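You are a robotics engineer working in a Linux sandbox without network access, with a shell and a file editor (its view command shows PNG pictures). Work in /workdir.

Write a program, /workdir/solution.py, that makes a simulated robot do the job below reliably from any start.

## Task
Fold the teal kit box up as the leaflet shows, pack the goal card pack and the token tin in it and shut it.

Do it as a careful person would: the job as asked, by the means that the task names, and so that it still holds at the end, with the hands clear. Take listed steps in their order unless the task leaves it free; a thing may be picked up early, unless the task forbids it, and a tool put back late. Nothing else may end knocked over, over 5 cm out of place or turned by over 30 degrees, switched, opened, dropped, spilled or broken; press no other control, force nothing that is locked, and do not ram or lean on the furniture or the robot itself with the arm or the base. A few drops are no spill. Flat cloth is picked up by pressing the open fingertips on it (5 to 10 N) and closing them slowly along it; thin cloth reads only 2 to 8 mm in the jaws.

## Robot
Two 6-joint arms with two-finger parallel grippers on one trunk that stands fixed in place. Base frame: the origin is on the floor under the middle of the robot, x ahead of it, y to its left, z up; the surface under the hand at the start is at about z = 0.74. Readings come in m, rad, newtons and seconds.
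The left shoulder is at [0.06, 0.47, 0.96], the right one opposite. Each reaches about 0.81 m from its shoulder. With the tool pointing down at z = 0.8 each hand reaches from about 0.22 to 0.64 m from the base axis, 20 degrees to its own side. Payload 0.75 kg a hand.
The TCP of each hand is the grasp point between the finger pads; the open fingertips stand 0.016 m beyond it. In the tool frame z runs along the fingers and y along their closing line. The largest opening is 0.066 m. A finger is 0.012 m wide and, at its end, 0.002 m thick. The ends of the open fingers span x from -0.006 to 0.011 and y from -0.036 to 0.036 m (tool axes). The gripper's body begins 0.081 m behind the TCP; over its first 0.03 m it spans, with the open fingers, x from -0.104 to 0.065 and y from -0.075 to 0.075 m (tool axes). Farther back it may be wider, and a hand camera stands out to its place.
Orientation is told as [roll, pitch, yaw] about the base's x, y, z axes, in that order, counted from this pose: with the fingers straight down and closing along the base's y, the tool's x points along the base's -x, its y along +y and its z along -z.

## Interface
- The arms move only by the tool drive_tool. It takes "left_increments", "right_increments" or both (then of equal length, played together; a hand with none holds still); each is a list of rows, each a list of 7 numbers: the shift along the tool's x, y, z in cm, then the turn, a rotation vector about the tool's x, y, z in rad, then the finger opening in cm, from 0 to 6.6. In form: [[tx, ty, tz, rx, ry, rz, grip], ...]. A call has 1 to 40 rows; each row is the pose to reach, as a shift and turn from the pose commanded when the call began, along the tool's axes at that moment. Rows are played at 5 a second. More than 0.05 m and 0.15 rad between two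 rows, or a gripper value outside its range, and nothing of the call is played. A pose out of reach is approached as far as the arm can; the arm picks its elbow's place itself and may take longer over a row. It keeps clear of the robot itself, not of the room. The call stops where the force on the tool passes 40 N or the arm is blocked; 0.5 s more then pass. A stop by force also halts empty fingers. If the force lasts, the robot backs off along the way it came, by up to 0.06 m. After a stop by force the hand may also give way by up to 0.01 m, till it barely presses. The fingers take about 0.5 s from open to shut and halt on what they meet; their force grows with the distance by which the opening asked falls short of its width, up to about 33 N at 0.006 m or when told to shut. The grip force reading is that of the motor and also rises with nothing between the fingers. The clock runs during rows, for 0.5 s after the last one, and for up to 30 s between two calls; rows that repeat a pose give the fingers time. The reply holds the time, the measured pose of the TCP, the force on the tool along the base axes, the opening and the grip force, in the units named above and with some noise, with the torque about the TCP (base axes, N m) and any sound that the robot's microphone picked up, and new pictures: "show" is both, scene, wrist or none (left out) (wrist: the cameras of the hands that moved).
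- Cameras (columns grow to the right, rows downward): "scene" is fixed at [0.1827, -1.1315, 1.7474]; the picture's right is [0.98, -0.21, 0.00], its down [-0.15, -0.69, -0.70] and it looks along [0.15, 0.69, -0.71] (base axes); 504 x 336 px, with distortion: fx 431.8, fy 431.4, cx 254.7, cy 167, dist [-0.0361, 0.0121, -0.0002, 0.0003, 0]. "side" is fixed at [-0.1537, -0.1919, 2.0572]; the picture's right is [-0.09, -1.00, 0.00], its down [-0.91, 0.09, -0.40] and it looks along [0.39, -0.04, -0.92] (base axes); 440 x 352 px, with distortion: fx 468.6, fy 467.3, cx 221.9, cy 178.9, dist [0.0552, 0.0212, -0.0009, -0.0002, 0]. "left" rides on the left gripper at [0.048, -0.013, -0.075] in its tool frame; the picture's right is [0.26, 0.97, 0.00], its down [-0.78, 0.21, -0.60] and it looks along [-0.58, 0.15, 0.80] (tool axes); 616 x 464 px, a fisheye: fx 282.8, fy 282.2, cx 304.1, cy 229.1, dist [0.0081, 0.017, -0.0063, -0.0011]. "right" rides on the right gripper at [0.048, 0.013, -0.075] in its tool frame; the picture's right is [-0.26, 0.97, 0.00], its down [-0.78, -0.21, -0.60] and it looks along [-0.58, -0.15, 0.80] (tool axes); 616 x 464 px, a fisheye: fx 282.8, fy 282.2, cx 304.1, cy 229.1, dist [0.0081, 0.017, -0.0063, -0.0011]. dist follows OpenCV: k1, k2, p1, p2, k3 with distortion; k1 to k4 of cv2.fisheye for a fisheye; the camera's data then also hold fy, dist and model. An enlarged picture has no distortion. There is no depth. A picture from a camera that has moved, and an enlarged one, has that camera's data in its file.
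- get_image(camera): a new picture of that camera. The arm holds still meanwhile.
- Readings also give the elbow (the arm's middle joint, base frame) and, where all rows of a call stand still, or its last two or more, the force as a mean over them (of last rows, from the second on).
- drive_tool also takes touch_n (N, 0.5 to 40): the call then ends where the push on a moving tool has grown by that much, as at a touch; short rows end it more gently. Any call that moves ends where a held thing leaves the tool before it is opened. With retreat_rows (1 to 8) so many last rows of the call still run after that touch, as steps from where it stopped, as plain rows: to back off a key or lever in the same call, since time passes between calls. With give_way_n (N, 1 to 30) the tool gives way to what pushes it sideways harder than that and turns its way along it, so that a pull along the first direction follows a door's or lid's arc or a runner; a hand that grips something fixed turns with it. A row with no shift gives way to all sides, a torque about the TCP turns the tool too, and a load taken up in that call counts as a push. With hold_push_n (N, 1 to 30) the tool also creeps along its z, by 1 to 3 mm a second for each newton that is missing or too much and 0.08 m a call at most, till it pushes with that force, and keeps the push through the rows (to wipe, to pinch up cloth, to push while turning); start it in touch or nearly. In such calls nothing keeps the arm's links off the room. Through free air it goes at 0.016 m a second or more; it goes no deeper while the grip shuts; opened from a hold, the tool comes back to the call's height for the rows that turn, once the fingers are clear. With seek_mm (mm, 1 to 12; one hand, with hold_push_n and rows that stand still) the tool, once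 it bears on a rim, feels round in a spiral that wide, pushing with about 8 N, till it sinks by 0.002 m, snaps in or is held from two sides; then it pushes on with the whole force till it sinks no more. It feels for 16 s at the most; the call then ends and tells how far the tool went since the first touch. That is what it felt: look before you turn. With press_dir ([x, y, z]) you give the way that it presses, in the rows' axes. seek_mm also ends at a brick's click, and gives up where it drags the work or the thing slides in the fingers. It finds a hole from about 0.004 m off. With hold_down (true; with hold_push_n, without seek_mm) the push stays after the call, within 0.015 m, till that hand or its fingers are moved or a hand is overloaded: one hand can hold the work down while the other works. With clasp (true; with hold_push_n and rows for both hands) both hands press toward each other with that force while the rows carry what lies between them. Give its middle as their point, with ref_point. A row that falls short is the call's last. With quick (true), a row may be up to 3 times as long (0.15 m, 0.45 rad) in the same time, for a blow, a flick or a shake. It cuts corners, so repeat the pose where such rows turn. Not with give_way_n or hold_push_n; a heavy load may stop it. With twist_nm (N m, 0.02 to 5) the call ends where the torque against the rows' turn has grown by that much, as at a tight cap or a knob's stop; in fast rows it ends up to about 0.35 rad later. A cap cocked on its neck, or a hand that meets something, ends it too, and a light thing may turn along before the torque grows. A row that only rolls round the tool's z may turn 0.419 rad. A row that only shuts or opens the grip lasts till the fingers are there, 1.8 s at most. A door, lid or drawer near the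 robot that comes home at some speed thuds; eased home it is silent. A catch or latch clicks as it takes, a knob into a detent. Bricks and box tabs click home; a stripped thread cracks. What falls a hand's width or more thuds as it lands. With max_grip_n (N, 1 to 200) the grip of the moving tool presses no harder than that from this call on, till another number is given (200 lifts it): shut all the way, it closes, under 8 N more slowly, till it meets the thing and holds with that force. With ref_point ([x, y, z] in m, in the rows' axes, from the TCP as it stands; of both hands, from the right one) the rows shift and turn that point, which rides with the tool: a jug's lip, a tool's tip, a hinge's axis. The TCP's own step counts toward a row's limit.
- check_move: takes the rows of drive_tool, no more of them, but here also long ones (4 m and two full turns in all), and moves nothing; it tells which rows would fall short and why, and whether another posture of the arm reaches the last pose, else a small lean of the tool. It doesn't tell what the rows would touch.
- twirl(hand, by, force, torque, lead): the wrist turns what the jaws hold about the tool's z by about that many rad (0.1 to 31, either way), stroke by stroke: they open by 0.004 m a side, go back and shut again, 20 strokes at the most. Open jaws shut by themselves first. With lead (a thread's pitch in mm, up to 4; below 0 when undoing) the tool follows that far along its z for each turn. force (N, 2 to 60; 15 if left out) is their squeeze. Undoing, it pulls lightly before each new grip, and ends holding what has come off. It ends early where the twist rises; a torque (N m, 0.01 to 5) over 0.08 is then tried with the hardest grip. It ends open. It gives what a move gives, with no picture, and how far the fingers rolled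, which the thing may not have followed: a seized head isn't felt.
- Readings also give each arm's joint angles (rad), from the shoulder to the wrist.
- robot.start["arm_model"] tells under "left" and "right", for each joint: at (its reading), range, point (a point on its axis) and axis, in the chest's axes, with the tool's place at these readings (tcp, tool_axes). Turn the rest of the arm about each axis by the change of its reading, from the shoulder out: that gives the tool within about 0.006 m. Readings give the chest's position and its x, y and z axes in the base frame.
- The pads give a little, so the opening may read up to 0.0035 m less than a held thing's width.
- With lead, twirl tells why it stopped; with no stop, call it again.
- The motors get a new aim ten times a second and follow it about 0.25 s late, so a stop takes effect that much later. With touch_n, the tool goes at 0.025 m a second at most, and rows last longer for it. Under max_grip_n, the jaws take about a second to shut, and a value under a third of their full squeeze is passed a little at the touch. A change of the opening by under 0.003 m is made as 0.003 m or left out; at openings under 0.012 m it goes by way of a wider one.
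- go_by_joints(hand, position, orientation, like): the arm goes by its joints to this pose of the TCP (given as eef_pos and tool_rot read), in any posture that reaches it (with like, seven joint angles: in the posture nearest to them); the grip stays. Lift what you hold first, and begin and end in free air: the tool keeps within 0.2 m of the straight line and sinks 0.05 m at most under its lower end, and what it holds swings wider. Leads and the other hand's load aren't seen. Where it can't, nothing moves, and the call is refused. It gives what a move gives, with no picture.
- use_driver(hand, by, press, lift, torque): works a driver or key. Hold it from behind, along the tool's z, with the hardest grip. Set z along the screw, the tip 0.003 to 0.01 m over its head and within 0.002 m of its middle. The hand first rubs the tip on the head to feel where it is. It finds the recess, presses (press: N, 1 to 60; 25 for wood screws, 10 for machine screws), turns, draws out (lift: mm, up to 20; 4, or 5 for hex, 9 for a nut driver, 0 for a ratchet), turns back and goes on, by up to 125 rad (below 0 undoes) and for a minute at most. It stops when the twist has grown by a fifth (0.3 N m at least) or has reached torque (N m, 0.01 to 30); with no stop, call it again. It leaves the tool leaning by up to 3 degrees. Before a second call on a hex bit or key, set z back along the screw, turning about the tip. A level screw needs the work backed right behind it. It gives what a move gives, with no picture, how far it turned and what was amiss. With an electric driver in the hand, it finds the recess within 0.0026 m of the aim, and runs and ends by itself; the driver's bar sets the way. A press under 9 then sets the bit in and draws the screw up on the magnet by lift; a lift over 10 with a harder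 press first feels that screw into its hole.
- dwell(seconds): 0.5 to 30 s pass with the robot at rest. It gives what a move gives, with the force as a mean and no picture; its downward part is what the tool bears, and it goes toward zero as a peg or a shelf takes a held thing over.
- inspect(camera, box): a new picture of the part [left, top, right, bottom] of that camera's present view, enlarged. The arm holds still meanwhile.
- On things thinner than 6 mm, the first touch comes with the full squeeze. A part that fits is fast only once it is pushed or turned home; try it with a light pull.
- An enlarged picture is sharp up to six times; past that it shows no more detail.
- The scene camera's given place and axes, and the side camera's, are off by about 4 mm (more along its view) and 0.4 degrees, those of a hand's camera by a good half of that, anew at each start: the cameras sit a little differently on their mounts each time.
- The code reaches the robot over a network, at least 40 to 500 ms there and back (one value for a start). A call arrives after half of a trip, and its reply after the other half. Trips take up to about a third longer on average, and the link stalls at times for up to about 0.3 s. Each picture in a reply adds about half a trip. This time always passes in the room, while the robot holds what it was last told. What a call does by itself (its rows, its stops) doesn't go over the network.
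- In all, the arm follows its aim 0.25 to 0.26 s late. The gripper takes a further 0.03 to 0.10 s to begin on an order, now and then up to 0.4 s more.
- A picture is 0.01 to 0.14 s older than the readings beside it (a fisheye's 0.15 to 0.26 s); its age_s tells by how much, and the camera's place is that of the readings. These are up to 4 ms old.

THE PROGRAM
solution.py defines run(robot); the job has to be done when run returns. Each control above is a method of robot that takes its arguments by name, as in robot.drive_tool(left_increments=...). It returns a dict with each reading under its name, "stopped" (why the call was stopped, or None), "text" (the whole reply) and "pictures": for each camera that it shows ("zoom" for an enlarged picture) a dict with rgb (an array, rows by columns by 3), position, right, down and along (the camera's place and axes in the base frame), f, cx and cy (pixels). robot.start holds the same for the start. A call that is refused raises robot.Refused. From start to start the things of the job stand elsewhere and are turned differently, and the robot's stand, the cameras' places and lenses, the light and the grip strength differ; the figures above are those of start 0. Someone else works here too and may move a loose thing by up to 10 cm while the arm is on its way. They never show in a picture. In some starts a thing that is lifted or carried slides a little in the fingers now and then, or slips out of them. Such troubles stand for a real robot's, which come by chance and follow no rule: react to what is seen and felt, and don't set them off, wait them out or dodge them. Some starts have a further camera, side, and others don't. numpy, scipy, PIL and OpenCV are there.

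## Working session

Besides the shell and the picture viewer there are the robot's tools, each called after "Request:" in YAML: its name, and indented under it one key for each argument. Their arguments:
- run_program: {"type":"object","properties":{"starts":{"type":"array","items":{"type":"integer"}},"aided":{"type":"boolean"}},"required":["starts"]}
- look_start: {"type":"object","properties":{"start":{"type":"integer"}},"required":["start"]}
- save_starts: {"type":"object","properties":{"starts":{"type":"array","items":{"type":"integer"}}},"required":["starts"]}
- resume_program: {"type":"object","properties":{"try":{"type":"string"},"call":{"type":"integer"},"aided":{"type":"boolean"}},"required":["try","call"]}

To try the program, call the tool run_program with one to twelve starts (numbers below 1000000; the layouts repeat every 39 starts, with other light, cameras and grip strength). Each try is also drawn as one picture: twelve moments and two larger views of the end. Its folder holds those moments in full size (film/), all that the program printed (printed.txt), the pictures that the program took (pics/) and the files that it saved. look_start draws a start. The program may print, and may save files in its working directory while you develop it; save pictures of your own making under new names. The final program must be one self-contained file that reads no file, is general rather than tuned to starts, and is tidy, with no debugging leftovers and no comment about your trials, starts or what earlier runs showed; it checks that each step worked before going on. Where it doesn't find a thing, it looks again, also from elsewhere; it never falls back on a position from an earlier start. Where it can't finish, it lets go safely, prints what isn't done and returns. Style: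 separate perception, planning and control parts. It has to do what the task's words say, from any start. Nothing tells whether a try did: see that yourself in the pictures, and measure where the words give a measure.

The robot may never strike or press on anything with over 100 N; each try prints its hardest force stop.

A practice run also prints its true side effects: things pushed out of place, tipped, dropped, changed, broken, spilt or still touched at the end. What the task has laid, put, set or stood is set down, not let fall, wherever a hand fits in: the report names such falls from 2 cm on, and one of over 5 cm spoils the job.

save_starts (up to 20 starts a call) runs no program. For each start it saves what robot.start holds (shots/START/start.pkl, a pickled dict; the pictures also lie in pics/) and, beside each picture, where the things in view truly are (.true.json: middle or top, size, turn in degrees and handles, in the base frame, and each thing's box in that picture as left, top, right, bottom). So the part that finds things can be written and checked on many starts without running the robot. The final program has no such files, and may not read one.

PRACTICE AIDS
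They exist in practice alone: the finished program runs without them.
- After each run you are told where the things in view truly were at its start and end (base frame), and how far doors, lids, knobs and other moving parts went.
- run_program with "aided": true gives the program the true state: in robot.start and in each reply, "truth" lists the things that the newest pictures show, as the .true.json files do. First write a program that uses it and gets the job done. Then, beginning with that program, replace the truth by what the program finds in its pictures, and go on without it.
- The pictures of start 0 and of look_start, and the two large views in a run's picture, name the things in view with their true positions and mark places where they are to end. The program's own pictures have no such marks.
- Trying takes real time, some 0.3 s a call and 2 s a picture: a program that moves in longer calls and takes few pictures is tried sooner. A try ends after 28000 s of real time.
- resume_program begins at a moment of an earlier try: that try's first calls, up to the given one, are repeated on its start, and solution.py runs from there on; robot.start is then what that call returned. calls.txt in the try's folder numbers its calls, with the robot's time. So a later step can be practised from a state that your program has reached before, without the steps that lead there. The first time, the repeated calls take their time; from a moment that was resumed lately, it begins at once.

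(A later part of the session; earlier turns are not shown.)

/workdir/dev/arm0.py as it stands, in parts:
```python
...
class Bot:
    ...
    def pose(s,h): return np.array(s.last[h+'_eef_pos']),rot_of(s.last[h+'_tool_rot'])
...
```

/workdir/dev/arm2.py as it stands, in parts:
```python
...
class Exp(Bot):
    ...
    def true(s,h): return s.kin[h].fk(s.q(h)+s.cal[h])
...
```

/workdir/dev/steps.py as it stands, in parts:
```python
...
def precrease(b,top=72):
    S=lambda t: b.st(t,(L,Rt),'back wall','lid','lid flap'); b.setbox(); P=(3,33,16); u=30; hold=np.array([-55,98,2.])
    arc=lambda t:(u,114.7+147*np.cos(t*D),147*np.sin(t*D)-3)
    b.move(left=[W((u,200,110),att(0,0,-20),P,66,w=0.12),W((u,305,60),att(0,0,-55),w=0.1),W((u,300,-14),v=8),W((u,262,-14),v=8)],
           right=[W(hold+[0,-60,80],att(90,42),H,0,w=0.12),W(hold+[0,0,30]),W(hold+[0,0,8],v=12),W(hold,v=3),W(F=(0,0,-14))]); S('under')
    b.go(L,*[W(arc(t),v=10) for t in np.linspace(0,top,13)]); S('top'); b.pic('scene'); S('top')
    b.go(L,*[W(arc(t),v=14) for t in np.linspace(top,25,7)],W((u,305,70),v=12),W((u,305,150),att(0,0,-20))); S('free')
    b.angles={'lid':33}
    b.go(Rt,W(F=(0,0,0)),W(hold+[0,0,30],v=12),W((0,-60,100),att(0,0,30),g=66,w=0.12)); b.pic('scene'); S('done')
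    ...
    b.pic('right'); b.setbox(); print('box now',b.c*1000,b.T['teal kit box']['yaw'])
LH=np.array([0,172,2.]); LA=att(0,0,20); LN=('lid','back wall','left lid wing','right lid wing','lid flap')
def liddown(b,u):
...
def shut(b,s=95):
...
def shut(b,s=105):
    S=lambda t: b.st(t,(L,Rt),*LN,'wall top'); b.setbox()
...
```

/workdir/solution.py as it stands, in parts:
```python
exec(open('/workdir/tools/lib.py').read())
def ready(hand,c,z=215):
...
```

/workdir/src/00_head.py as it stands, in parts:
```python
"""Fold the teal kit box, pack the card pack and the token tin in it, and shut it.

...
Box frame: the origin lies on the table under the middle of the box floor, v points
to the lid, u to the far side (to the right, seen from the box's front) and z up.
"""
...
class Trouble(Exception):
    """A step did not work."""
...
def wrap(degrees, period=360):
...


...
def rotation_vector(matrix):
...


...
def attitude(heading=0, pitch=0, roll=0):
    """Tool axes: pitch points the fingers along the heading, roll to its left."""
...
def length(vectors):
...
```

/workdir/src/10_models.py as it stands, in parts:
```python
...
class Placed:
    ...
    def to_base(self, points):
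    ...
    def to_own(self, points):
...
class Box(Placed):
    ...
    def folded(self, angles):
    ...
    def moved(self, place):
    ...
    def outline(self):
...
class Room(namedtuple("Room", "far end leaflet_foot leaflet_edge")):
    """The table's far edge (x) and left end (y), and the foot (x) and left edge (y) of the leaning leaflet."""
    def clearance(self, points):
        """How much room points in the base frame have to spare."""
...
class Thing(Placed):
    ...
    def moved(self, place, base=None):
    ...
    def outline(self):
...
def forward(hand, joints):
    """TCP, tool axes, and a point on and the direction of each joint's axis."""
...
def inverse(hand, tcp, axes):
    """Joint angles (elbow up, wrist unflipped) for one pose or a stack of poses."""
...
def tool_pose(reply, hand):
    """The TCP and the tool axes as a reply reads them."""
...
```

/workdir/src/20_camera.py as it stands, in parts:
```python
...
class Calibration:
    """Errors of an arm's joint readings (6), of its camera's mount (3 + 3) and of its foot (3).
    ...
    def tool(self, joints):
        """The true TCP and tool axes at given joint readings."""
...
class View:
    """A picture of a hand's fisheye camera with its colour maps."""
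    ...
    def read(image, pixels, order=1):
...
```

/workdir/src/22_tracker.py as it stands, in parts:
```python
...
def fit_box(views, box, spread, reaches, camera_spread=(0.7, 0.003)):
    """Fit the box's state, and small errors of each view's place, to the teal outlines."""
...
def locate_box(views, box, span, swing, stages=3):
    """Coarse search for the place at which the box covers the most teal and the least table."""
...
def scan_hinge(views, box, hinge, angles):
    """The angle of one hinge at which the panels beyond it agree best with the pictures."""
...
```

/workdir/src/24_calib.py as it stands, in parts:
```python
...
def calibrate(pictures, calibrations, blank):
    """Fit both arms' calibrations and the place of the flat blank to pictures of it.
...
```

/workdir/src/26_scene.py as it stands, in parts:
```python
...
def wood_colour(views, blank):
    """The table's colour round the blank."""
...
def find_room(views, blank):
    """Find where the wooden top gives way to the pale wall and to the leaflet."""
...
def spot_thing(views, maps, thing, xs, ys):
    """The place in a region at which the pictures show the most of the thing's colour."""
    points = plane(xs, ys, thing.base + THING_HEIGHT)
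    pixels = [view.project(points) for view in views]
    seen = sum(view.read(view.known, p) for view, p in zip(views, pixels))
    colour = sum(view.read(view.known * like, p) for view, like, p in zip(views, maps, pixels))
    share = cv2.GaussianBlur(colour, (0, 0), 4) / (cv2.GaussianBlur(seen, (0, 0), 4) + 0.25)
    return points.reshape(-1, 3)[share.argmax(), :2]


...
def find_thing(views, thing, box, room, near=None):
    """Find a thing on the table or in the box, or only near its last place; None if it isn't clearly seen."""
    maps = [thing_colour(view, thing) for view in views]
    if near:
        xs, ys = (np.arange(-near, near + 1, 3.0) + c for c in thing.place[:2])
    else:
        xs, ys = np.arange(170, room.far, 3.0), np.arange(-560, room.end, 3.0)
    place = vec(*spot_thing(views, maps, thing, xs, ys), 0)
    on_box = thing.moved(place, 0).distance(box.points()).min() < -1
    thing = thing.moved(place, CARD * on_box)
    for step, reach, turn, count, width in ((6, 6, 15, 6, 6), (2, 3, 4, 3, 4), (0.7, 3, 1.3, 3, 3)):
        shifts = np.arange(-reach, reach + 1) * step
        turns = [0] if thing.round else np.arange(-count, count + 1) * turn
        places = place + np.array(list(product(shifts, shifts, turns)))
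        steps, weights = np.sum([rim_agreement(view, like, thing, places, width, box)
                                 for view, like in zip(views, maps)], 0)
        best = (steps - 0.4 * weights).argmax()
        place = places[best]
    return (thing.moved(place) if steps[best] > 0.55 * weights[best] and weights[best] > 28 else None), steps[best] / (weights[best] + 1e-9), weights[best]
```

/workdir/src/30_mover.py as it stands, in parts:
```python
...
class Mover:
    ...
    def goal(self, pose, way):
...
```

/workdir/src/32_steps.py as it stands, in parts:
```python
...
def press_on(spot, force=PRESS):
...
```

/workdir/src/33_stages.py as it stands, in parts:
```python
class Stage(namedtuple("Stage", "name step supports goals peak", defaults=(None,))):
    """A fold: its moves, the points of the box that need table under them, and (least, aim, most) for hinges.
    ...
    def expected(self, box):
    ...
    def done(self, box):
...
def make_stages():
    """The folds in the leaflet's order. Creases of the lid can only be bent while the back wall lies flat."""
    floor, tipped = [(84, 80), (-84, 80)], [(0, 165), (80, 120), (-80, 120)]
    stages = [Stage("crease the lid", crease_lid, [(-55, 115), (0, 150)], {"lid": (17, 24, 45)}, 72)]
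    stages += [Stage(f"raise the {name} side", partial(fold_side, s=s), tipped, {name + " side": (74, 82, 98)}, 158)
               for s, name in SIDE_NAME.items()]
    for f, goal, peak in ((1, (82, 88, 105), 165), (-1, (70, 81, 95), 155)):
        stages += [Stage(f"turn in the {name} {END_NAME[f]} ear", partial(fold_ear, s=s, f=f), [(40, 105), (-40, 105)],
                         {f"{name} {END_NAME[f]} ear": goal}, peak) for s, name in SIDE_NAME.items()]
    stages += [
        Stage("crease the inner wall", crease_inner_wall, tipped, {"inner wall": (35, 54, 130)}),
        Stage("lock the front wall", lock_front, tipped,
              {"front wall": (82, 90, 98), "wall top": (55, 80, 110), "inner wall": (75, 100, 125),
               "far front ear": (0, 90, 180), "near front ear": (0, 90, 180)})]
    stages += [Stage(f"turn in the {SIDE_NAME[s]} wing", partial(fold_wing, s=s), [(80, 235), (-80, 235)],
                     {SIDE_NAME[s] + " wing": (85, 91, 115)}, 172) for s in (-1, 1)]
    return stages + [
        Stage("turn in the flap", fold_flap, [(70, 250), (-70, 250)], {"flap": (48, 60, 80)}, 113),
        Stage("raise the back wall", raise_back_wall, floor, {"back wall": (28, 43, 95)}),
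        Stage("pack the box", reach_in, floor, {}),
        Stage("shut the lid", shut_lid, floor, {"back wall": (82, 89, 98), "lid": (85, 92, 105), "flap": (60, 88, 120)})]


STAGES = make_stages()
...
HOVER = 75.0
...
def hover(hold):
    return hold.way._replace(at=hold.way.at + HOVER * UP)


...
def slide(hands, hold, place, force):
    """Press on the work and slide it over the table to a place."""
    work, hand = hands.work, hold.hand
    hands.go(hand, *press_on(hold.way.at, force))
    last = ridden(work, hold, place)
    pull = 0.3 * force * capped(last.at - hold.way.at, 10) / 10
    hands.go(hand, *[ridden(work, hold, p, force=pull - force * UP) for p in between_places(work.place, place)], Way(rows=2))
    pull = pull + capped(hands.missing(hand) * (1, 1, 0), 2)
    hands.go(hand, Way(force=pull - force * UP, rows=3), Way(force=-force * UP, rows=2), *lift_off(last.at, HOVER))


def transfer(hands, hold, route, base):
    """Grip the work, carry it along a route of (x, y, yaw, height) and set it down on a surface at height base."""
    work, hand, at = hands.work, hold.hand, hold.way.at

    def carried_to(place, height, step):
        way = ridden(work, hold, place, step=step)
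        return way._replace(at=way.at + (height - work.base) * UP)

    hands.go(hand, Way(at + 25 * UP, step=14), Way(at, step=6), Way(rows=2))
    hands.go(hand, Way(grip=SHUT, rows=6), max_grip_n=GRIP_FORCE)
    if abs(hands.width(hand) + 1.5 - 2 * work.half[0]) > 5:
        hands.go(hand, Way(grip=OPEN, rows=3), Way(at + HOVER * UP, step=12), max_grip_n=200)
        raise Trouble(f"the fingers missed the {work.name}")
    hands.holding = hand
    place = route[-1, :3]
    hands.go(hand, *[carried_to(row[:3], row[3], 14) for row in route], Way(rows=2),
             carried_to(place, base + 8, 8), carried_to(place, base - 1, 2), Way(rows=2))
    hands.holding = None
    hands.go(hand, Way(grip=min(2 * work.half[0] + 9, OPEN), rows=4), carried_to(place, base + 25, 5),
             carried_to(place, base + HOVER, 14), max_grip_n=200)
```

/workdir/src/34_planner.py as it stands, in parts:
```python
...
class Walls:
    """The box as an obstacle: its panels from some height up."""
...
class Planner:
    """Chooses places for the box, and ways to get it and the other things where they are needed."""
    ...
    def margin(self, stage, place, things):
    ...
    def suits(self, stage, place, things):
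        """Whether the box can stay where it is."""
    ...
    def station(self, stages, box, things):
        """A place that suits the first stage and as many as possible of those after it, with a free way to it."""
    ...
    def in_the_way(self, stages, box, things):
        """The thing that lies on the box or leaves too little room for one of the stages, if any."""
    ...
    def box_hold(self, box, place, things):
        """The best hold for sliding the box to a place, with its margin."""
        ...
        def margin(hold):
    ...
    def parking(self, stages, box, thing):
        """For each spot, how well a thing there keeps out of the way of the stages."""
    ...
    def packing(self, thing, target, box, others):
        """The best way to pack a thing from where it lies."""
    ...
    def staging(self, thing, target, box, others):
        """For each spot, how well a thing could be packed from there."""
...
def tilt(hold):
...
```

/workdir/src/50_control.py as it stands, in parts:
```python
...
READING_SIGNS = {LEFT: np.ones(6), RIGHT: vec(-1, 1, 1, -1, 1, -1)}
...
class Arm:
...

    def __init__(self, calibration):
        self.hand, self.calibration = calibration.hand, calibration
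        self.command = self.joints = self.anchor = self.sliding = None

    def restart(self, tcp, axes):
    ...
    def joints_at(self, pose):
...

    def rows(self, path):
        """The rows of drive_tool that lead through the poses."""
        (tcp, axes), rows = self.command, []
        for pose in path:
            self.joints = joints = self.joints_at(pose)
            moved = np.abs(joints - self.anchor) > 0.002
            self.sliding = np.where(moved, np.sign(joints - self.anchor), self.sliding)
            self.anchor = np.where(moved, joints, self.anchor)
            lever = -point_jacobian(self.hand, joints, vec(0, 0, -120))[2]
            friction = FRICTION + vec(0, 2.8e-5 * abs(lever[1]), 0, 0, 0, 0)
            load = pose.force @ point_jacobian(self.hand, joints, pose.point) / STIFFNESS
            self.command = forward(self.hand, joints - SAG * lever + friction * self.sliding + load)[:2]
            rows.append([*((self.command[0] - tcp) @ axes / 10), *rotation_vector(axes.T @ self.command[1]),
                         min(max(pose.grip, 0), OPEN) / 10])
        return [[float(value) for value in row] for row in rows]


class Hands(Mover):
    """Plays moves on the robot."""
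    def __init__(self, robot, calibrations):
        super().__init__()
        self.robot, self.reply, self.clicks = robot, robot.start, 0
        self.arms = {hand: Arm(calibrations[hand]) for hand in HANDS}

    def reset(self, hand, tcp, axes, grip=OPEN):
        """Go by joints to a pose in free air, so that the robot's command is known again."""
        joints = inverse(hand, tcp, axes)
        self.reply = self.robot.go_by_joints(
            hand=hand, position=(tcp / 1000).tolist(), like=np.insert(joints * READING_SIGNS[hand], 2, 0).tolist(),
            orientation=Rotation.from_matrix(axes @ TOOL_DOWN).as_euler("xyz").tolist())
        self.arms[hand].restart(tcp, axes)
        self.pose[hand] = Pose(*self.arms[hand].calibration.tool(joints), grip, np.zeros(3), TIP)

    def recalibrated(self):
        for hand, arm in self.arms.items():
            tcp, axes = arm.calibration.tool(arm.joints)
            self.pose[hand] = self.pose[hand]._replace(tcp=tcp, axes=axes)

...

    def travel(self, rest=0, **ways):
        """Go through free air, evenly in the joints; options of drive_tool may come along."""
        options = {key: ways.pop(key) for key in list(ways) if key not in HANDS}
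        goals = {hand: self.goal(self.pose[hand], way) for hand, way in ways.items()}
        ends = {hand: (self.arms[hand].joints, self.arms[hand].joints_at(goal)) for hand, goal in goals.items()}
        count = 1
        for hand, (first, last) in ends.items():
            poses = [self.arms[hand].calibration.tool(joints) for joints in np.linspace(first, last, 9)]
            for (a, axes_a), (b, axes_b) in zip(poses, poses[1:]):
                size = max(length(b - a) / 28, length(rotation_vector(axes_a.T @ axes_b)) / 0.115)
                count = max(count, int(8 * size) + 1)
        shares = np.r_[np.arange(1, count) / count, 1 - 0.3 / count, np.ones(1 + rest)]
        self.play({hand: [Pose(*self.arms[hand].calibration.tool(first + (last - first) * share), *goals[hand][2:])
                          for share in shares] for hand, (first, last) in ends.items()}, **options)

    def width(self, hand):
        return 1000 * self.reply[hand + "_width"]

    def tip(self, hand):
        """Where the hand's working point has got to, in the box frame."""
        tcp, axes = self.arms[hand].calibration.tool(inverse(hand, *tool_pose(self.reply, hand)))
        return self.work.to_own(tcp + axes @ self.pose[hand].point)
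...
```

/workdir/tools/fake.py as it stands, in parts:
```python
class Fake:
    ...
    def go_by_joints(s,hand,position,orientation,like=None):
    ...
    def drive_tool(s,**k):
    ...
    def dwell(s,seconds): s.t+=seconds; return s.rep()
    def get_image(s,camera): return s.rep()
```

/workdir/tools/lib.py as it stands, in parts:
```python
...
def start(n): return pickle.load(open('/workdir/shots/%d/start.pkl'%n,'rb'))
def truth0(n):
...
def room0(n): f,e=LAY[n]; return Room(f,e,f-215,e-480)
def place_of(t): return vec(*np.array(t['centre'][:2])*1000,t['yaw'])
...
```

```bash
cd /workdir && python - <<'EOF'
p='src/26_scene.py'; s=open(p).read()
s=s.replace("    return (thing.moved(place) if steps[best] > 0.55 * weights[best] and weights[best] > 28 else None), steps[best] / (weights[best] + 1e-9), weights[best]\n","    return thing.moved(place) if steps[best] > 0.55 * weights[best] and weights[best] > 28 else None\n")
open(p,'w').write(s)
p='src/22_tracker.py'; s=open(p).read()
s+='''def track_box(views, guess, loose=()):
    """Fit the box near a guess; the loose hinges may have any angle."""
    box, _ = locate_box(views, guess, 36, 14)
    spread = np.r_[20, 20, 8, np.full(len(HINGES), 4.0)]
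    box = fit_box(views, box, spread, (8, 5, 3)).box
    for hinge in loose:
        box = scan_hinge(views, box, hinge, np.arange(0, 141, 4))
    return fit_box(views, box, spread, (4, 3, 2, 2))


'''
open(p,'w').write(s)
p='src/33_stages.py'; s=open(p).read()
s=s.replace('''    return hold.way._replace(at=hold.way.at + HOVER * UP)
''','''    return hold.way._replace(at=hold.way.at + HOVER * UP - (*(HOVER / 2 * hold.way.axes[:2, 2]), 0), grip=OPEN)
''').replace('''    hands.go(hand, *press_on(hold.way.at, force))
''','''    hands.go(hand, Way(grip=hold.way.grip), Way(hold.way.at + 50 * UP, hold.way.axes), *press_on(hold.way.at, force))
''').replace('''    hands.go(hand, Way(at + 25 * UP, step=14), Way(at, step=6), Way(rows=2))
''','''    hands.go(hand, Way(at + 50 * UP, hold.way.axes), Way(at + 22 * UP, step=12, rows=3), Way(at, step=6), Way(rows=2))
''')
open(p,'w').write(s)
p='src/50_control.py'; s=open(p).read()
old=s[s.index("    def travel("):s.index("    def width(")]
new='''    def travel(self, rest=0, **ways):
        """Go through free air by the joints, staying high on the way; options of drive_tool may come along."""
        options = {key: ways.pop(key) for key in list(ways) if key not in HANDS}
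        goals = {hand: self.goal(self.pose[hand], way) for hand, way in ways.items()}
        arches = {hand: self.arms[hand].arch(goal) for hand, goal in goals.items()}
        sizes = []
        for hand, arch in arches.items():
            poses = [self.arms[hand].calibration.tool(joints) for joints in arch]
            sizes.append([max(length(b - a) / 28, length(rotation_vector(axes_a.T @ axes_b)) / 0.115, 1e-4)
                          for (a, axes_a), (b, axes_b) in zip(poses, poses[1:])])
        covered = np.r_[0, np.cumsum(np.max(sizes, 0))]
        count = int(covered[-1]) + 1
        marks = covered[-1] * np.r_[np.arange(1, count) / count, 1 - 0.3 / count, np.ones(1 + rest)]
        self.play({hand: [Pose(*self.arms[hand].calibration.tool(joints), *goals[hand][2:])
                          for joints in np.transpose([np.interp(marks, covered, joint) for joint in arch.T])]
                   for hand, arch in arches.items()}, **options)

    def approach(self, **ways):
        self.travel(**ways)

'''
s=s.replace(old,new)
s=s.replace('''    def rows(self, path):''','''    def arch(self, goal):
        """Joint angles on the way to a pose; the shoulder keeps the hand up till it is nearly there."""
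        path = np.linspace(self.joints, self.joints_at(goal), 41)
        tcps = np.array([forward(self.hand, joints)[0] for joints in path])
        first, last, shares = tcps[0, 2], tcps[-1, 2], np.linspace(0, 1, len(path))
        heights = first + (last - first) * shares ** 4 if first > last else last + (first - last) * (1 - shares) ** 4
        path[:, 1] -= np.maximum(heights - tcps[:, 2], 0) / length((tcps - SHOULDER[self.hand])[:, :2])
        return path

    def rows(self, path):''')
old=s[s.index("    def reset("):s.index("    def recalibrated(")]
new='''    def reset(self, hand):
        """Go by joints to where the hand is, so that the robot's command is known."""
        tcp, axes = tool_pose(self.reply, hand)
        joints, arm = inverse(hand, tcp, axes), self.arms[hand]
        self.reply = self.robot.go_by_joints(
            hand=hand, position=(tcp / 1000).tolist(), like=np.insert(joints * READING_SIGNS[hand], 2, 0).tolist(),
            orientation=Rotation.from_matrix(axes @ TOOL_DOWN).as_euler("xyz").tolist())
        arm.restart(tcp, axes)
        self.pose[hand] = Pose(*arm.calibration.tool(joints), self.width(hand), np.zeros(3), TIP)

    def nudge(self, shifts, **options):
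        """Shift hands by (base frame vector, opening), from wherever the robot has them."""
        count = int(max(length(shift) for shift, _ in shifts.values()) / 8) + 3
        rows = {hand + "_increments": [[*(shift @ tool_pose(self.reply, hand)[1] * share / 10).tolist(), 0, 0, 0, grip / 10]
                                       for share in np.linspace(0, 1, count)] for hand, (shift, grip) in shifts.items()}
        self.reply = self.robot.drive_tool(**rows, **options)

    def back_off(self):
        """After a move that went wrong: set down what is held, let go, and get the hands up into free air."""
        self.reply = self.robot.dwell(seconds=0.5)
        if self.holding and self.width(self.holding) > 40:
            height = tool_pose(self.reply, self.holding)[0][2] - TABLE
            self.nudge({self.holding: (-height * UP, SHUT)}, touch_n=8)
        self.holding = None
        grips = {hand: float(min(self.width(hand) + 12, OPEN)) for hand in HANDS}
        self.nudge({hand: (8 * UP, grips[hand]) for hand in HANDS}, max_grip_n=200)
        for back, up in ((35, 10), (10, 70)):
            low = [hand for hand in HANDS if tool_pose(self.reply, hand)[0][2] < TABLE + 150]
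            if low:
                self.nudge({hand: (up * UP - back * tool_pose(self.reply, hand)[1][:, 2], grips[hand]) for hand in low})
        for hand in HANDS:
            self.reset(hand)

'''
s=s.replace(old,new).replace("self.robot, self.reply, self.clicks = robot, robot.start, 0","self.robot, self.reply, self.clicks, self.holding = robot, robot.start, 0, None")
open(p,'w').write(s)
EOF
cat > src/36_views.py <<'EOF'
GROUND = Box()

# Shifts from the left hand's lookout, and its heading, pitch and roll, for the pictures that calibrate it.
SURVEY = [((-10, 10, -85), (0, 0, -50)), ((-20, 0, -105), (30, 10, -25)), ((-10, 20, -75), (-15, -20, 0)),
          ((10, 40, -85), (-70, -5, 0)), ((0, 20, -75), (-90, 45, 0)), ((0, 20, -45), (-125, 15, 0)),
          ((-40, 0, -105), (-20, 25, 0)), ((0, 0, 0), (0, 0, 0))]


def lookouts(box, shift=(0, 0, 0), angles=(0, 0, 0)):
    """Waypoints in the base frame from which the hands' cameras see the box; the right mirrors the left."""
    x, z = np.clip(box.place[0], 290, 400), max(215, box.outline()[:, 2].max() - TABLE + 55)
    nearest, ways = SHOULDER[LEFT][1] - np.sqrt(585 ** 2 - z ** 2 - (x - SHOULDER[LEFT][0]) ** 2), {}
    for hand, s, aside in ((LEFT, 1, 150), (RIGHT, -1, 110)):
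        at = vec(x, max(s * box.place[1] + aside, nearest), z) + shift
        ways[hand] = Way(at * (1, s, 1), attitude(*vec(*angles) * (s, 1, s)), TIP, OPEN, FREE)
    return ways


def nodding(box, pitch, outward=0):
    """The lookouts, with the hands pitched about their wrists."""
    return lookouts(box, (216 * sin(pitch), outward, 0), (0, pitch, 0))


def aside(box, hand, work):
    """Where an idle hand waits, in the frame of the work."""
    way = lookouts(box)[hand]
    at = GROUND.to_base((310, 320 * np.sign(way.at[1]), way.at[2]))
    return way._replace(at=work.to_own(at), axes=work.axes.T @ way.axes)


EOF
cat > src/60_job.py <<'EOF'
# ======================================================================================
# The job
# ======================================================================================

ATTEMPTS = 4
PACKED_AT = {PACK.name: 27.0, TIN.name: -38.0}


class Job:
    """Keeps what is known of the scene and works through the stages, looking after each."""

    def __init__(self, robot):
        self.calibrations = {hand: Calibration(hand, robot.start) for hand in HANDS}
        self.hands = Hands(robot, self.calibrations)
        self.box, self.room, self.planner = Box((330, -20, 0)), None, None
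        self.things = {thing.name: thing for thing in (PACK, TIN)}
        self.finished = 0

    # ---- looking

    def photograph(self, ways):
        self.hands.work = GROUND
        self.hands.travel(rest=2, show="wrist", **ways)
        return [(hand, self.hands.reply["pictures"][hand]) for hand in ways]

    def views(self, pictures):
        return [View(picture, self.calibrations[hand]) for hand, picture in pictures]

    def survey(self):
        """Find the blank, calibrate the arms on it, and find the room and the things."""
        for hand in HANDS:
            self.hands.reset(hand)
        for _ in range(ATTEMPTS):
            pictures = self.photograph(lookouts(self.box))
            self.box, _ = locate_box(self.views(pictures), Box((340, 0, 0)), 240, 90)
            for shift, angles in SURVEY:
                pictures += self.photograph(lookouts(self.box, shift, angles))
            self.box, agreement = calibrate(pictures, self.calibrations, self.box)
            self.hands.recalibrated()
            if agreement > 0.75:
                break
        else:
            raise Trouble("the flat box isn't seen clearly")
        for hand, calibration in self.calibrations.items():
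            calibration.wood = wood_colour(self.views(pair for pair in pictures if pair[0] == hand), self.box)
        views = self.views(pictures)
        self.room = find_room(views, self.box)
        self.planner = Planner(self.room)
        self.find_things(views)

    def look(self, guess, loose=()):
        """Measure the box again, and the things as far as they are in view."""
        views = self.views(self.photograph(nodding(guess, -9)) + self.photograph(nodding(guess, 9)))
        self.box = track_box(views, guess, loose).box
        for name, thing in self.things.items():
            self.things[name] = find_thing(views, thing, self.box, self.room) or thing

    def find_things(self, views, names=(PACK.name, TIN.name)):
        """Find things, if need be from more and more places."""
        viewpoints = [(-22, 0), (-22, 110), (-9, 220), (12, 60), (12, 170), (-35, 50)]
        for name in names:
            while not (found := find_thing(views, self.things[name], self.box, self.room)):
                if not viewpoints:
                    raise Trouble(f"the {name} isn't found")
                views = views[-2:] + self.views(self.photograph(nodding(self.box, *viewpoints.pop(0))))
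            self.things[name] = found

    # ---- acting

    def attempt(self, action):
        """Run an action; if it goes wrong, get the hands clear. Tells whether it ran through."""
        try:
            action()
            return True
        except Trouble as trouble:
            print(f"Trying again: {trouble}")
            self.hands.back_off()
            return False

    def go_above(self, work, hold):
        self.hands.work = work
        self.hands.travel(rest=2, **{hold.hand: hover(hold), OTHER[hold.hand]: aside(self.box, OTHER[hold.hand], work)})

    def loose_things(self):
        return [thing for thing in self.things.values() if not self.packed(thing)]

    def others(self, thing):
        return [other for other in self.things.values() if other.name != thing.name]

    def packed(self, thing):
        u, v = np.abs(self.box.to_own(thing.outline())).max(0)[:2]
        return self.box["inner wall"] > 60 and u < 73 and v < 58

    def slide_box(self, place):
        hold = self.planner.box_hold(self.box, place, self.loose_things())[1]

        def action():
            self.go_above(self.box, hold)
            slide(self.hands, hold, place, 10)

        self.look(self.box.moved(place) if self.attempt(action) else self.box)

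    def shift_thing(self, shift):
        """Carry out a planned shift, after a close look at the thing from above."""
        thing, hold = shift.thing, shift.hold

        def action():
            self.go_above(thing, hold)
            picture = self.hands.robot.get_image(camera=hold.hand)["pictures"][hold.hand]
            seen = find_thing(self.views([(hold.hand, picture)]), thing, self.box, self.room, 30)
            if not seen or length(seen.place[:2] - thing.place[:2]) > 20:
                raise Trouble(f"the {thing.name} has moved")
            turn = 0 if thing.round else wrap(seen.place[2] - thing.place[2], 180)
            self.hands.work = seen = seen.moved((*seen.place[:2], thing.place[2] + turn))
            if hold.grips:
                route = self.planner.route(seen.place, shift.place, self.box, self.others(thing))
                transfer(self.hands, hold, route, shift.base)
            else:
                slide(self.hands, hold, shift.place, 5)

        self.attempt(action)
        views = self.views(self.photograph(nodding(self.box, -9)) + self.photograph(nodding(self.box, 9)))
        self.box = track_box(views, self.box).box
        self.find_things(views, [thing.name])

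    def make_room(self, stages):
        """Shift things and the box till the first of the stages can be done."""
        for _ in range(2 * ATTEMPTS):
            things = self.loose_things()
            if self.planner.suits(stages[0], self.box.place, things):
                return
            thing = self.planner.in_the_way(stages, self.box, things)
            shift = thing and self.planner.shift(thing, self.planner.parking(stages, self.box, thing), self.box, self.others(thing))
            if shift and length(shift.place[:2] - thing.place[:2]) > 15:
                self.shift_thing(shift)
            else:
                self.slide_box(self.planner.station(stages, self.box, things))
        raise Trouble(f"there is no room to {stages[0].name}")

    def fold(self, stages):
        stage, more = stages[0], 0
        for _ in range(ATTEMPTS):
            self.make_room(stages)
            self.hands.work = self.box
            ran = self.attempt(lambda: stage.act(self.hands, more))
            self.look(stage.expected(self.box), stage.goals)
            if stage.done(self.box):
                return
            hinge, (_, aim, _) = next(iter(stage.goals.items()))
            more += ran * np.clip((aim - self.box[hinge]) / 0.7, 0, 20) * (self.box[hinge] > aim / 2)
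        raise Trouble(f"could not {stage.name}")

    def pack(self, stages):
        for _ in range(4 * ATTEMPTS):
            if not self.loose_things():
                return
            self.make_room(stages)
            thing = self.loose_things()[0]
            target = vec(*self.box.to_base((PACKED_AT[thing.name], 0, 0))[:2], self.box.place[2])
            scene = target, self.box, self.others(thing)
            shift = self.planner.packing(thing, *scene)
            if not shift or shift.margin < 0:
                shift = self.planner.shift(thing, self.planner.staging(thing, *scene), *scene[1:])
            if not shift:
                break
            self.shift_thing(shift)
        raise Trouble("could not pack the box")

    def work(self):
        if not self.planner:
            self.survey()
        while self.finished < len(STAGES):
            stages = STAGES[self.finished:]
            (self.fold if stages[0].goals else self.pack)(stages)
            self.finished += 1


def run(robot):
    job = Job(robot)
    try:
        job.work()
        print("The box is folded, packed and shut.")
    except (Trouble, robot.Refused) as trouble:
        print(f"Giving up: {trouble}. Not done: {', '.join(stage.name for stage in STAGES[job.finished:])}.")
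EOF
cat > tools/debug.py <<'EOF'
exec(open('/workdir/tools/lib.py').read())
import copy,traceback,types
OPT=dict(truth_angles=False,stop=99,verbose=(),resume=None,first=None)
SHORT={'front wall':'fw','wall top':'wt','inner wall':'iw','back wall':'bw','lid':'lid','flap':'flap','far side':'Fs','near side':'Ns','far front ear':'Ffe','near front ear':'Nfe','far back ear':'Fbe','near back ear':'Nbe','far wing':'Fw','near wing':'Nw'}
def tname(h): return 'teal kit box '+h.replace('far','right').replace('near','left').replace('wing','lid wing').replace('flap','lid flap')
I=lambda a: ' '.join('%d'%round(x) for x in a)
class Spy:
    def __init__(s,r): s.r=r; s.start=r.start; s.Refused=r.Refused; s.T={}; s.age={}; s.n=0; s.t=r.start['t']; s.note(r.start)
    def note(s,r):
        s.t=r.get('t',s.t)
        for t in r.get('truth',[]): s.T[t['name']]=t; s.age[t['name']]=s.t
        if r.get('heard'): print('   heard',s.t,str(r['heard'])[:80])
        return r
    def __getattr__(s,k):
        def f(**a): s.n+=1; return s.note(getattr(s.r,k)(**a))
        return f
    def angle(s,h,fresh=3): n=tname(h); return s.T[n]['now'] if n in s.T and s.t-s.age[n]<fresh else None
    def angles(s,hs,fresh=3): return ' '.join('%s=%s'%(SHORT[h],'?' if s.angle(h,fresh) is None else round(s.angle(h,fresh))) for h in hs)
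    def box(s): b=s.T.get('teal kit box'); return '(%s z%d t%d)'%(I(place_of(b)),b['centre'][2]*1000-741,b['tilt']) if b else ''
_photograph,_look,_fold,_slide_box,_shift,_survey,_play,_track,_pack=Job.photograph,Job.look,Job.fold,Job.slide_box,Job.shift_thing,Job.survey,Hands.play,track_box,Job.pack
LOG=[]; PICS=[]
def photograph(s,ways): P=_photograph(s,ways); PICS.extend(P); return P
def track_box(views,guess,loose=(),*a,**k):
    R=JOB.hands.robot; true={h:R.angle(h,6) for h in HINGES}
    LOG.append(dict(t=R.t,pics=PICS[-len(views):],guess=guess.state.copy(),loose=list(loose),true=true,T=copy.deepcopy(R.T),before=JOB.box.state.copy())); del PICS[:-8]
    fit=_track(views,guess,loose,*a,**k); b=fit.box
    bad=['%s=%d/%d'%(SHORT[h],b[h],true[h]) if true[h] is not None else '%s=%d'%(SHORT[h],b[h]) for h in HINGES if h in loose or (true[h] is not None and abs(true[h]-b[h])>6)]
    print('  %.0f see (%s) moved (%s) true%s'%(R.t,I(b.place),I(b.place-guess.place),R.box()),*bad,'n%d'%fit.matched.sum())
    if OPT['truth_angles']:
        b=b.folded({h:guess[h] if a is None else a for h,a in true.items()}); fit=fit_box(views,b,np.r_[20,20,8,np.full(len(HINGES),.3)],(6,4,3,2))
    return fit
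def mark(s,name):
    R=s.hands.robot; st=dict(box=s.box.state.copy(),room=tuple(s.room),things={n:(t.place,t.base) for n,t in s.things.items()},finished=s.finished,
        cal={h:vars(c) for h,c in s.calibrations.items()},arms={h:{k:v for k,v in vars(a).items() if k!='calibration'} for h,a in s.hands.arms.items()},pose={h:tuple(p) for h,p in s.hands.pose.items()},extra={k:getattr(s,k) for k in getattr(s,'KEEP',())})
    MARKS[round(R.t,2)]=(name,copy.deepcopy(st)); save()
def save(): pickle.dump(MARKS,open('marks.pkl','wb')); pickle.dump((LOG,{h:vars(c) for h,c in JOB.calibrations.items()}),open('looks.pkl','wb'))
def restore(s,st):
    s.box=Box(st['box']); s.room=Room(*st['room']); s.finished=st['finished']; s.planner=Planner(s.room); vars(s).update(st['extra'])
    for n,(p,b) in st['things'].items(): s.things[n]=s.things[n].moved(p,b)
    for h in HANDS: vars(s.calibrations[h]).update(st['cal'][h]); vars(s.hands.arms[h]).update(st['arms'][h]); s.hands.pose[h]=Pose(*st['pose'][h])
class Enough(Exception): pass
def staged(f):
    def g(s,stages):
        mark(s,'%d %s'%(s.finished,stages[0].name))
        if s.finished>=OPT['stop']: raise Enough
        print('%d %s'%(s.finished,stages[0].name)); f(s,stages)
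    return g
_act=Stage.act
def act(s,hands,more=0):
    if isinstance(hands,Hands): mark(JOB,'%d act'%JOB.finished); print('  act m%d more %d'%(JOB.planner.margin(s,JOB.box.place,JOB.loose_things()),more)); hands.verbose=list(s.goals)+OPT.get('watch',[]) if JOB.finished in OPT['verbose'] else None
    try: return _act(s,hands,more)
    finally: hands.verbose=None
def play(s,paths,**o):
    v=getattr(s,'verbose',None)
    try: _play(s,paths,**o)
    finally:
        if v:
            R=s.robot; R.get_image(camera=OPT.get('camera',RIGHT)); b=R.T.get('teal kit box')
            print('    %.1f'%R.t,*['%s(%s)e(%s)w%d'%(h[0],I(s.aim(h)),I(s.tip(h)-s.aim(h)),s.width(h)) for h in paths],R.angles(v,.1),R.box())
def slide_box(s,place): print('  slide to (%s)'%I(place)); _slide_box(s,place)
def shift_thing(s,x):
    mark(s,'%d shift'%s.finished); print('  %s %s %s p%d (%s)>(%s) m%d'%(x.thing.name,x.hold.hand,'grip' if x.hold.grips else 'press',tilt(x.hold),I(x.thing.place),I(x.place),x.margin)); _shift(s,x)
    t=s.things[x.thing.name]; T=s.hands.robot.T.get(t.name); print('   now (%s) own (%s)'%(I(t.place),I(s.box.to_own(t.origin))),'true (%s) z%d'%(I(place_of(T)),T['centre'][2]*1000-749) if T else '')
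def survey(s): _survey(s); print('%.0f room'%s.hands.robot.t,I(s.room),'box',I(s.box.place),s.hands.robot.box(),*['(%s)'%I(t.place) for t in s.things.values()])
Job.photograph,Job.fold,Job.pack,Job.slide_box,Job.shift_thing,Job.survey,Hands.play,Stage.act=photograph,staged(_fold),staged(_pack),slide_box,shift_thing,survey,play,act
def debug(robot,**opt):
    global JOB,MARKS
    OPT.update(opt); sys.stdout=open('out.txt','w',buffering=1); R=Spy(robot); MARKS={}; t0=time.time()
    if R.t>1:
        M=pickle.load(open('/workdir/runs/%s/marks.pkl'%OPT['resume'],'rb')); k=min(M,key=lambda t:abs(t-R.t)); assert abs(k-R.t)<.6,(k,R.t)
        R.start=dict(R.start,pictures=start(0)['pictures']); JOB=Job(R); restore(JOB,M[k][1]); MARKS={t:v for t,v in M.items() if t<=k}
    else: JOB=Job(R)
    try: (OPT['first'] or Job.work)(JOB); print('DONE')
    except Enough: pass
    except Exception: print(traceback.format_exc()[-700:])
    save(); print('t %.0f wall %.0f cpu %.0f calls %d'%(R.t,time.time()-t0,time.process_time(),R.n))
EOF
cat > tools/marks.py <<'EOF'
import sys,pickle,re,glob
d=sorted(glob.glob('/workdir/runs/*'))[-1] if len(sys.argv)<2 else '/workdir/runs/'+sys.argv[1]
L=[(int(m.group(1)),float(m.group(2))) for m in(re.match(r'\s*(\d+)\D.*?([\d.]+) s',l) for l in open(d+'/calls.txt')) if m]
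print(d.split('/')[-1],'; '.join('%s: %d'%(n,min(L[::-1],key=lambda c:abs(c[1]-t))[0]) for t,(n,_) in pickle.load(open(d+'/marks.pkl','rb')).items()))
EOF
head -3 runs/046_start0/calls.txt; tail -2 runs/046_start0/calls.txt
cat > tools/clear.py <<'EOF'
"""dry run of all stages with the dense hand model: hand-hand and body-box clearances"""
exec(open('/workdir/tools/lib.py').read()); exec(open('/workdir/tools/fake.py').read())
sys.path.insert(0,'/workdir/dev'); import model
n=int(sys.argv[1]); only=list(map(int,sys.argv[2:])); R=Fake(n); J=Job(R); H=J.hands; J.room=room0(n); P=Planner(J.room); box=Box(place_of(truth0(n)['teal kit box']))
for h in HANDS: H.reset(h)
H.missing=lambda h: np.zeros(3); H.tip=H.aim; _play=H.play; worst={}
def play(paths,**o):
    cnt=max(map(len,paths.values())); W=Walls(box).tree if box.outline()[:,2].max()>750 else None
    for i in sorted({*range(0,cnt,2),cnt-1}):
        ps={h:paths[h][min(i,len(paths[h])-1)] if h in paths else H.pose[h] for h in HANDS}
        X={h:{k:v@p.axes.T+p.tcp for k,v in model.hand(p.grip).items()} for h,p in ps.items()}; A={h:np.vstack(list(x.values()))[::2] for h,x in X.items()}
        d={'hands':cKDTree(A[LEFT]).query(A[RIGHT],distance_upper_bound=40)[0].min()}
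        for h in paths:
            d[h[0]+'-room']=J.room.clearance(A[h]).min()+12; d[h[0]+'-table']=X[h]['body'][:,2].min()-TABLE
            if W: d[h[0]+'-box']=W.query(X[h]['body'],distance_upper_bound=40)[0].min()
        for k,v in d.items():
            if v<min(15,worst.get(k,(99,))[0]): worst[k]=(round(v),R.n-n0,i)
    _play(paths,**o)
H.play=play
for i,st in enumerate(STAGES):
    worst={}; n0=R.n; t=R.t
    if not P.suits(st,box.place,[]): box=box.moved(P.station(STAGES[i:],box,[]))
    if st.goals and(not only or i in only):
        H.work=GROUND; H.travel(**nodding(box,-9)); H.travel(**nodding(box,9)); n0=R.n; H.work=box; st.act(H); box=st.expected(box); H.work=GROUND; H.travel(**nodding(box,-9))
        print(i,st.name,box.place,'%.0fs'%(R.t-t),worst)
    box=st.expected(box)
EOF
python tools/clear.py 0
```

```text
1 2.1 s go_by_joints
2 3.7 s go_by_joints
3 3.8 s get_image
282 620.7 s drive_tool
283 620.7 s get_image
0 crease the lid [362.  10.   0.] 27s {'l-table': (3, 1, 10)}
1 raise the far side [320.  38. -24.] 41s {}
2 raise the near side [418.  24.  30.] 39s {}
3 turn in the far back ear [418.  24.  30.] 34s {}
4 turn in the near back ear [418.  24.  30.] 34s {}
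5 turn in the far front ear [334.  24.  -6.] 32s {}
6 turn in the near front ear [390.  24.   0.] 31s {}
7 crease the inner wall [348. -74. -12.] 31s {'r-table': (15, 4, 8)}
8 lock the front wall [348. -74. -12.] 54s {'hands': (1, 17, 22)}
9 turn in the near wing [348. -74. -12.] 37s {'l-table': (13, 3, 1), 'l-box': (9, 12, 2)}
10 turn in the far wing [376. -88.  18.] 37s {'l-table': (13, 3, 1), 'l-box': (9, 12, 2), 'hands': (15, 13, 0)}
11 turn in the flap [376. -88.  18.] 33s {}
12 raise the back wall [334.  -4.   0.] 35s {'l-box': (1, 9, 12)}
14 shut the lid [334.  -4.   0.] 46s {'l-box': (1, 13, 1)}
```

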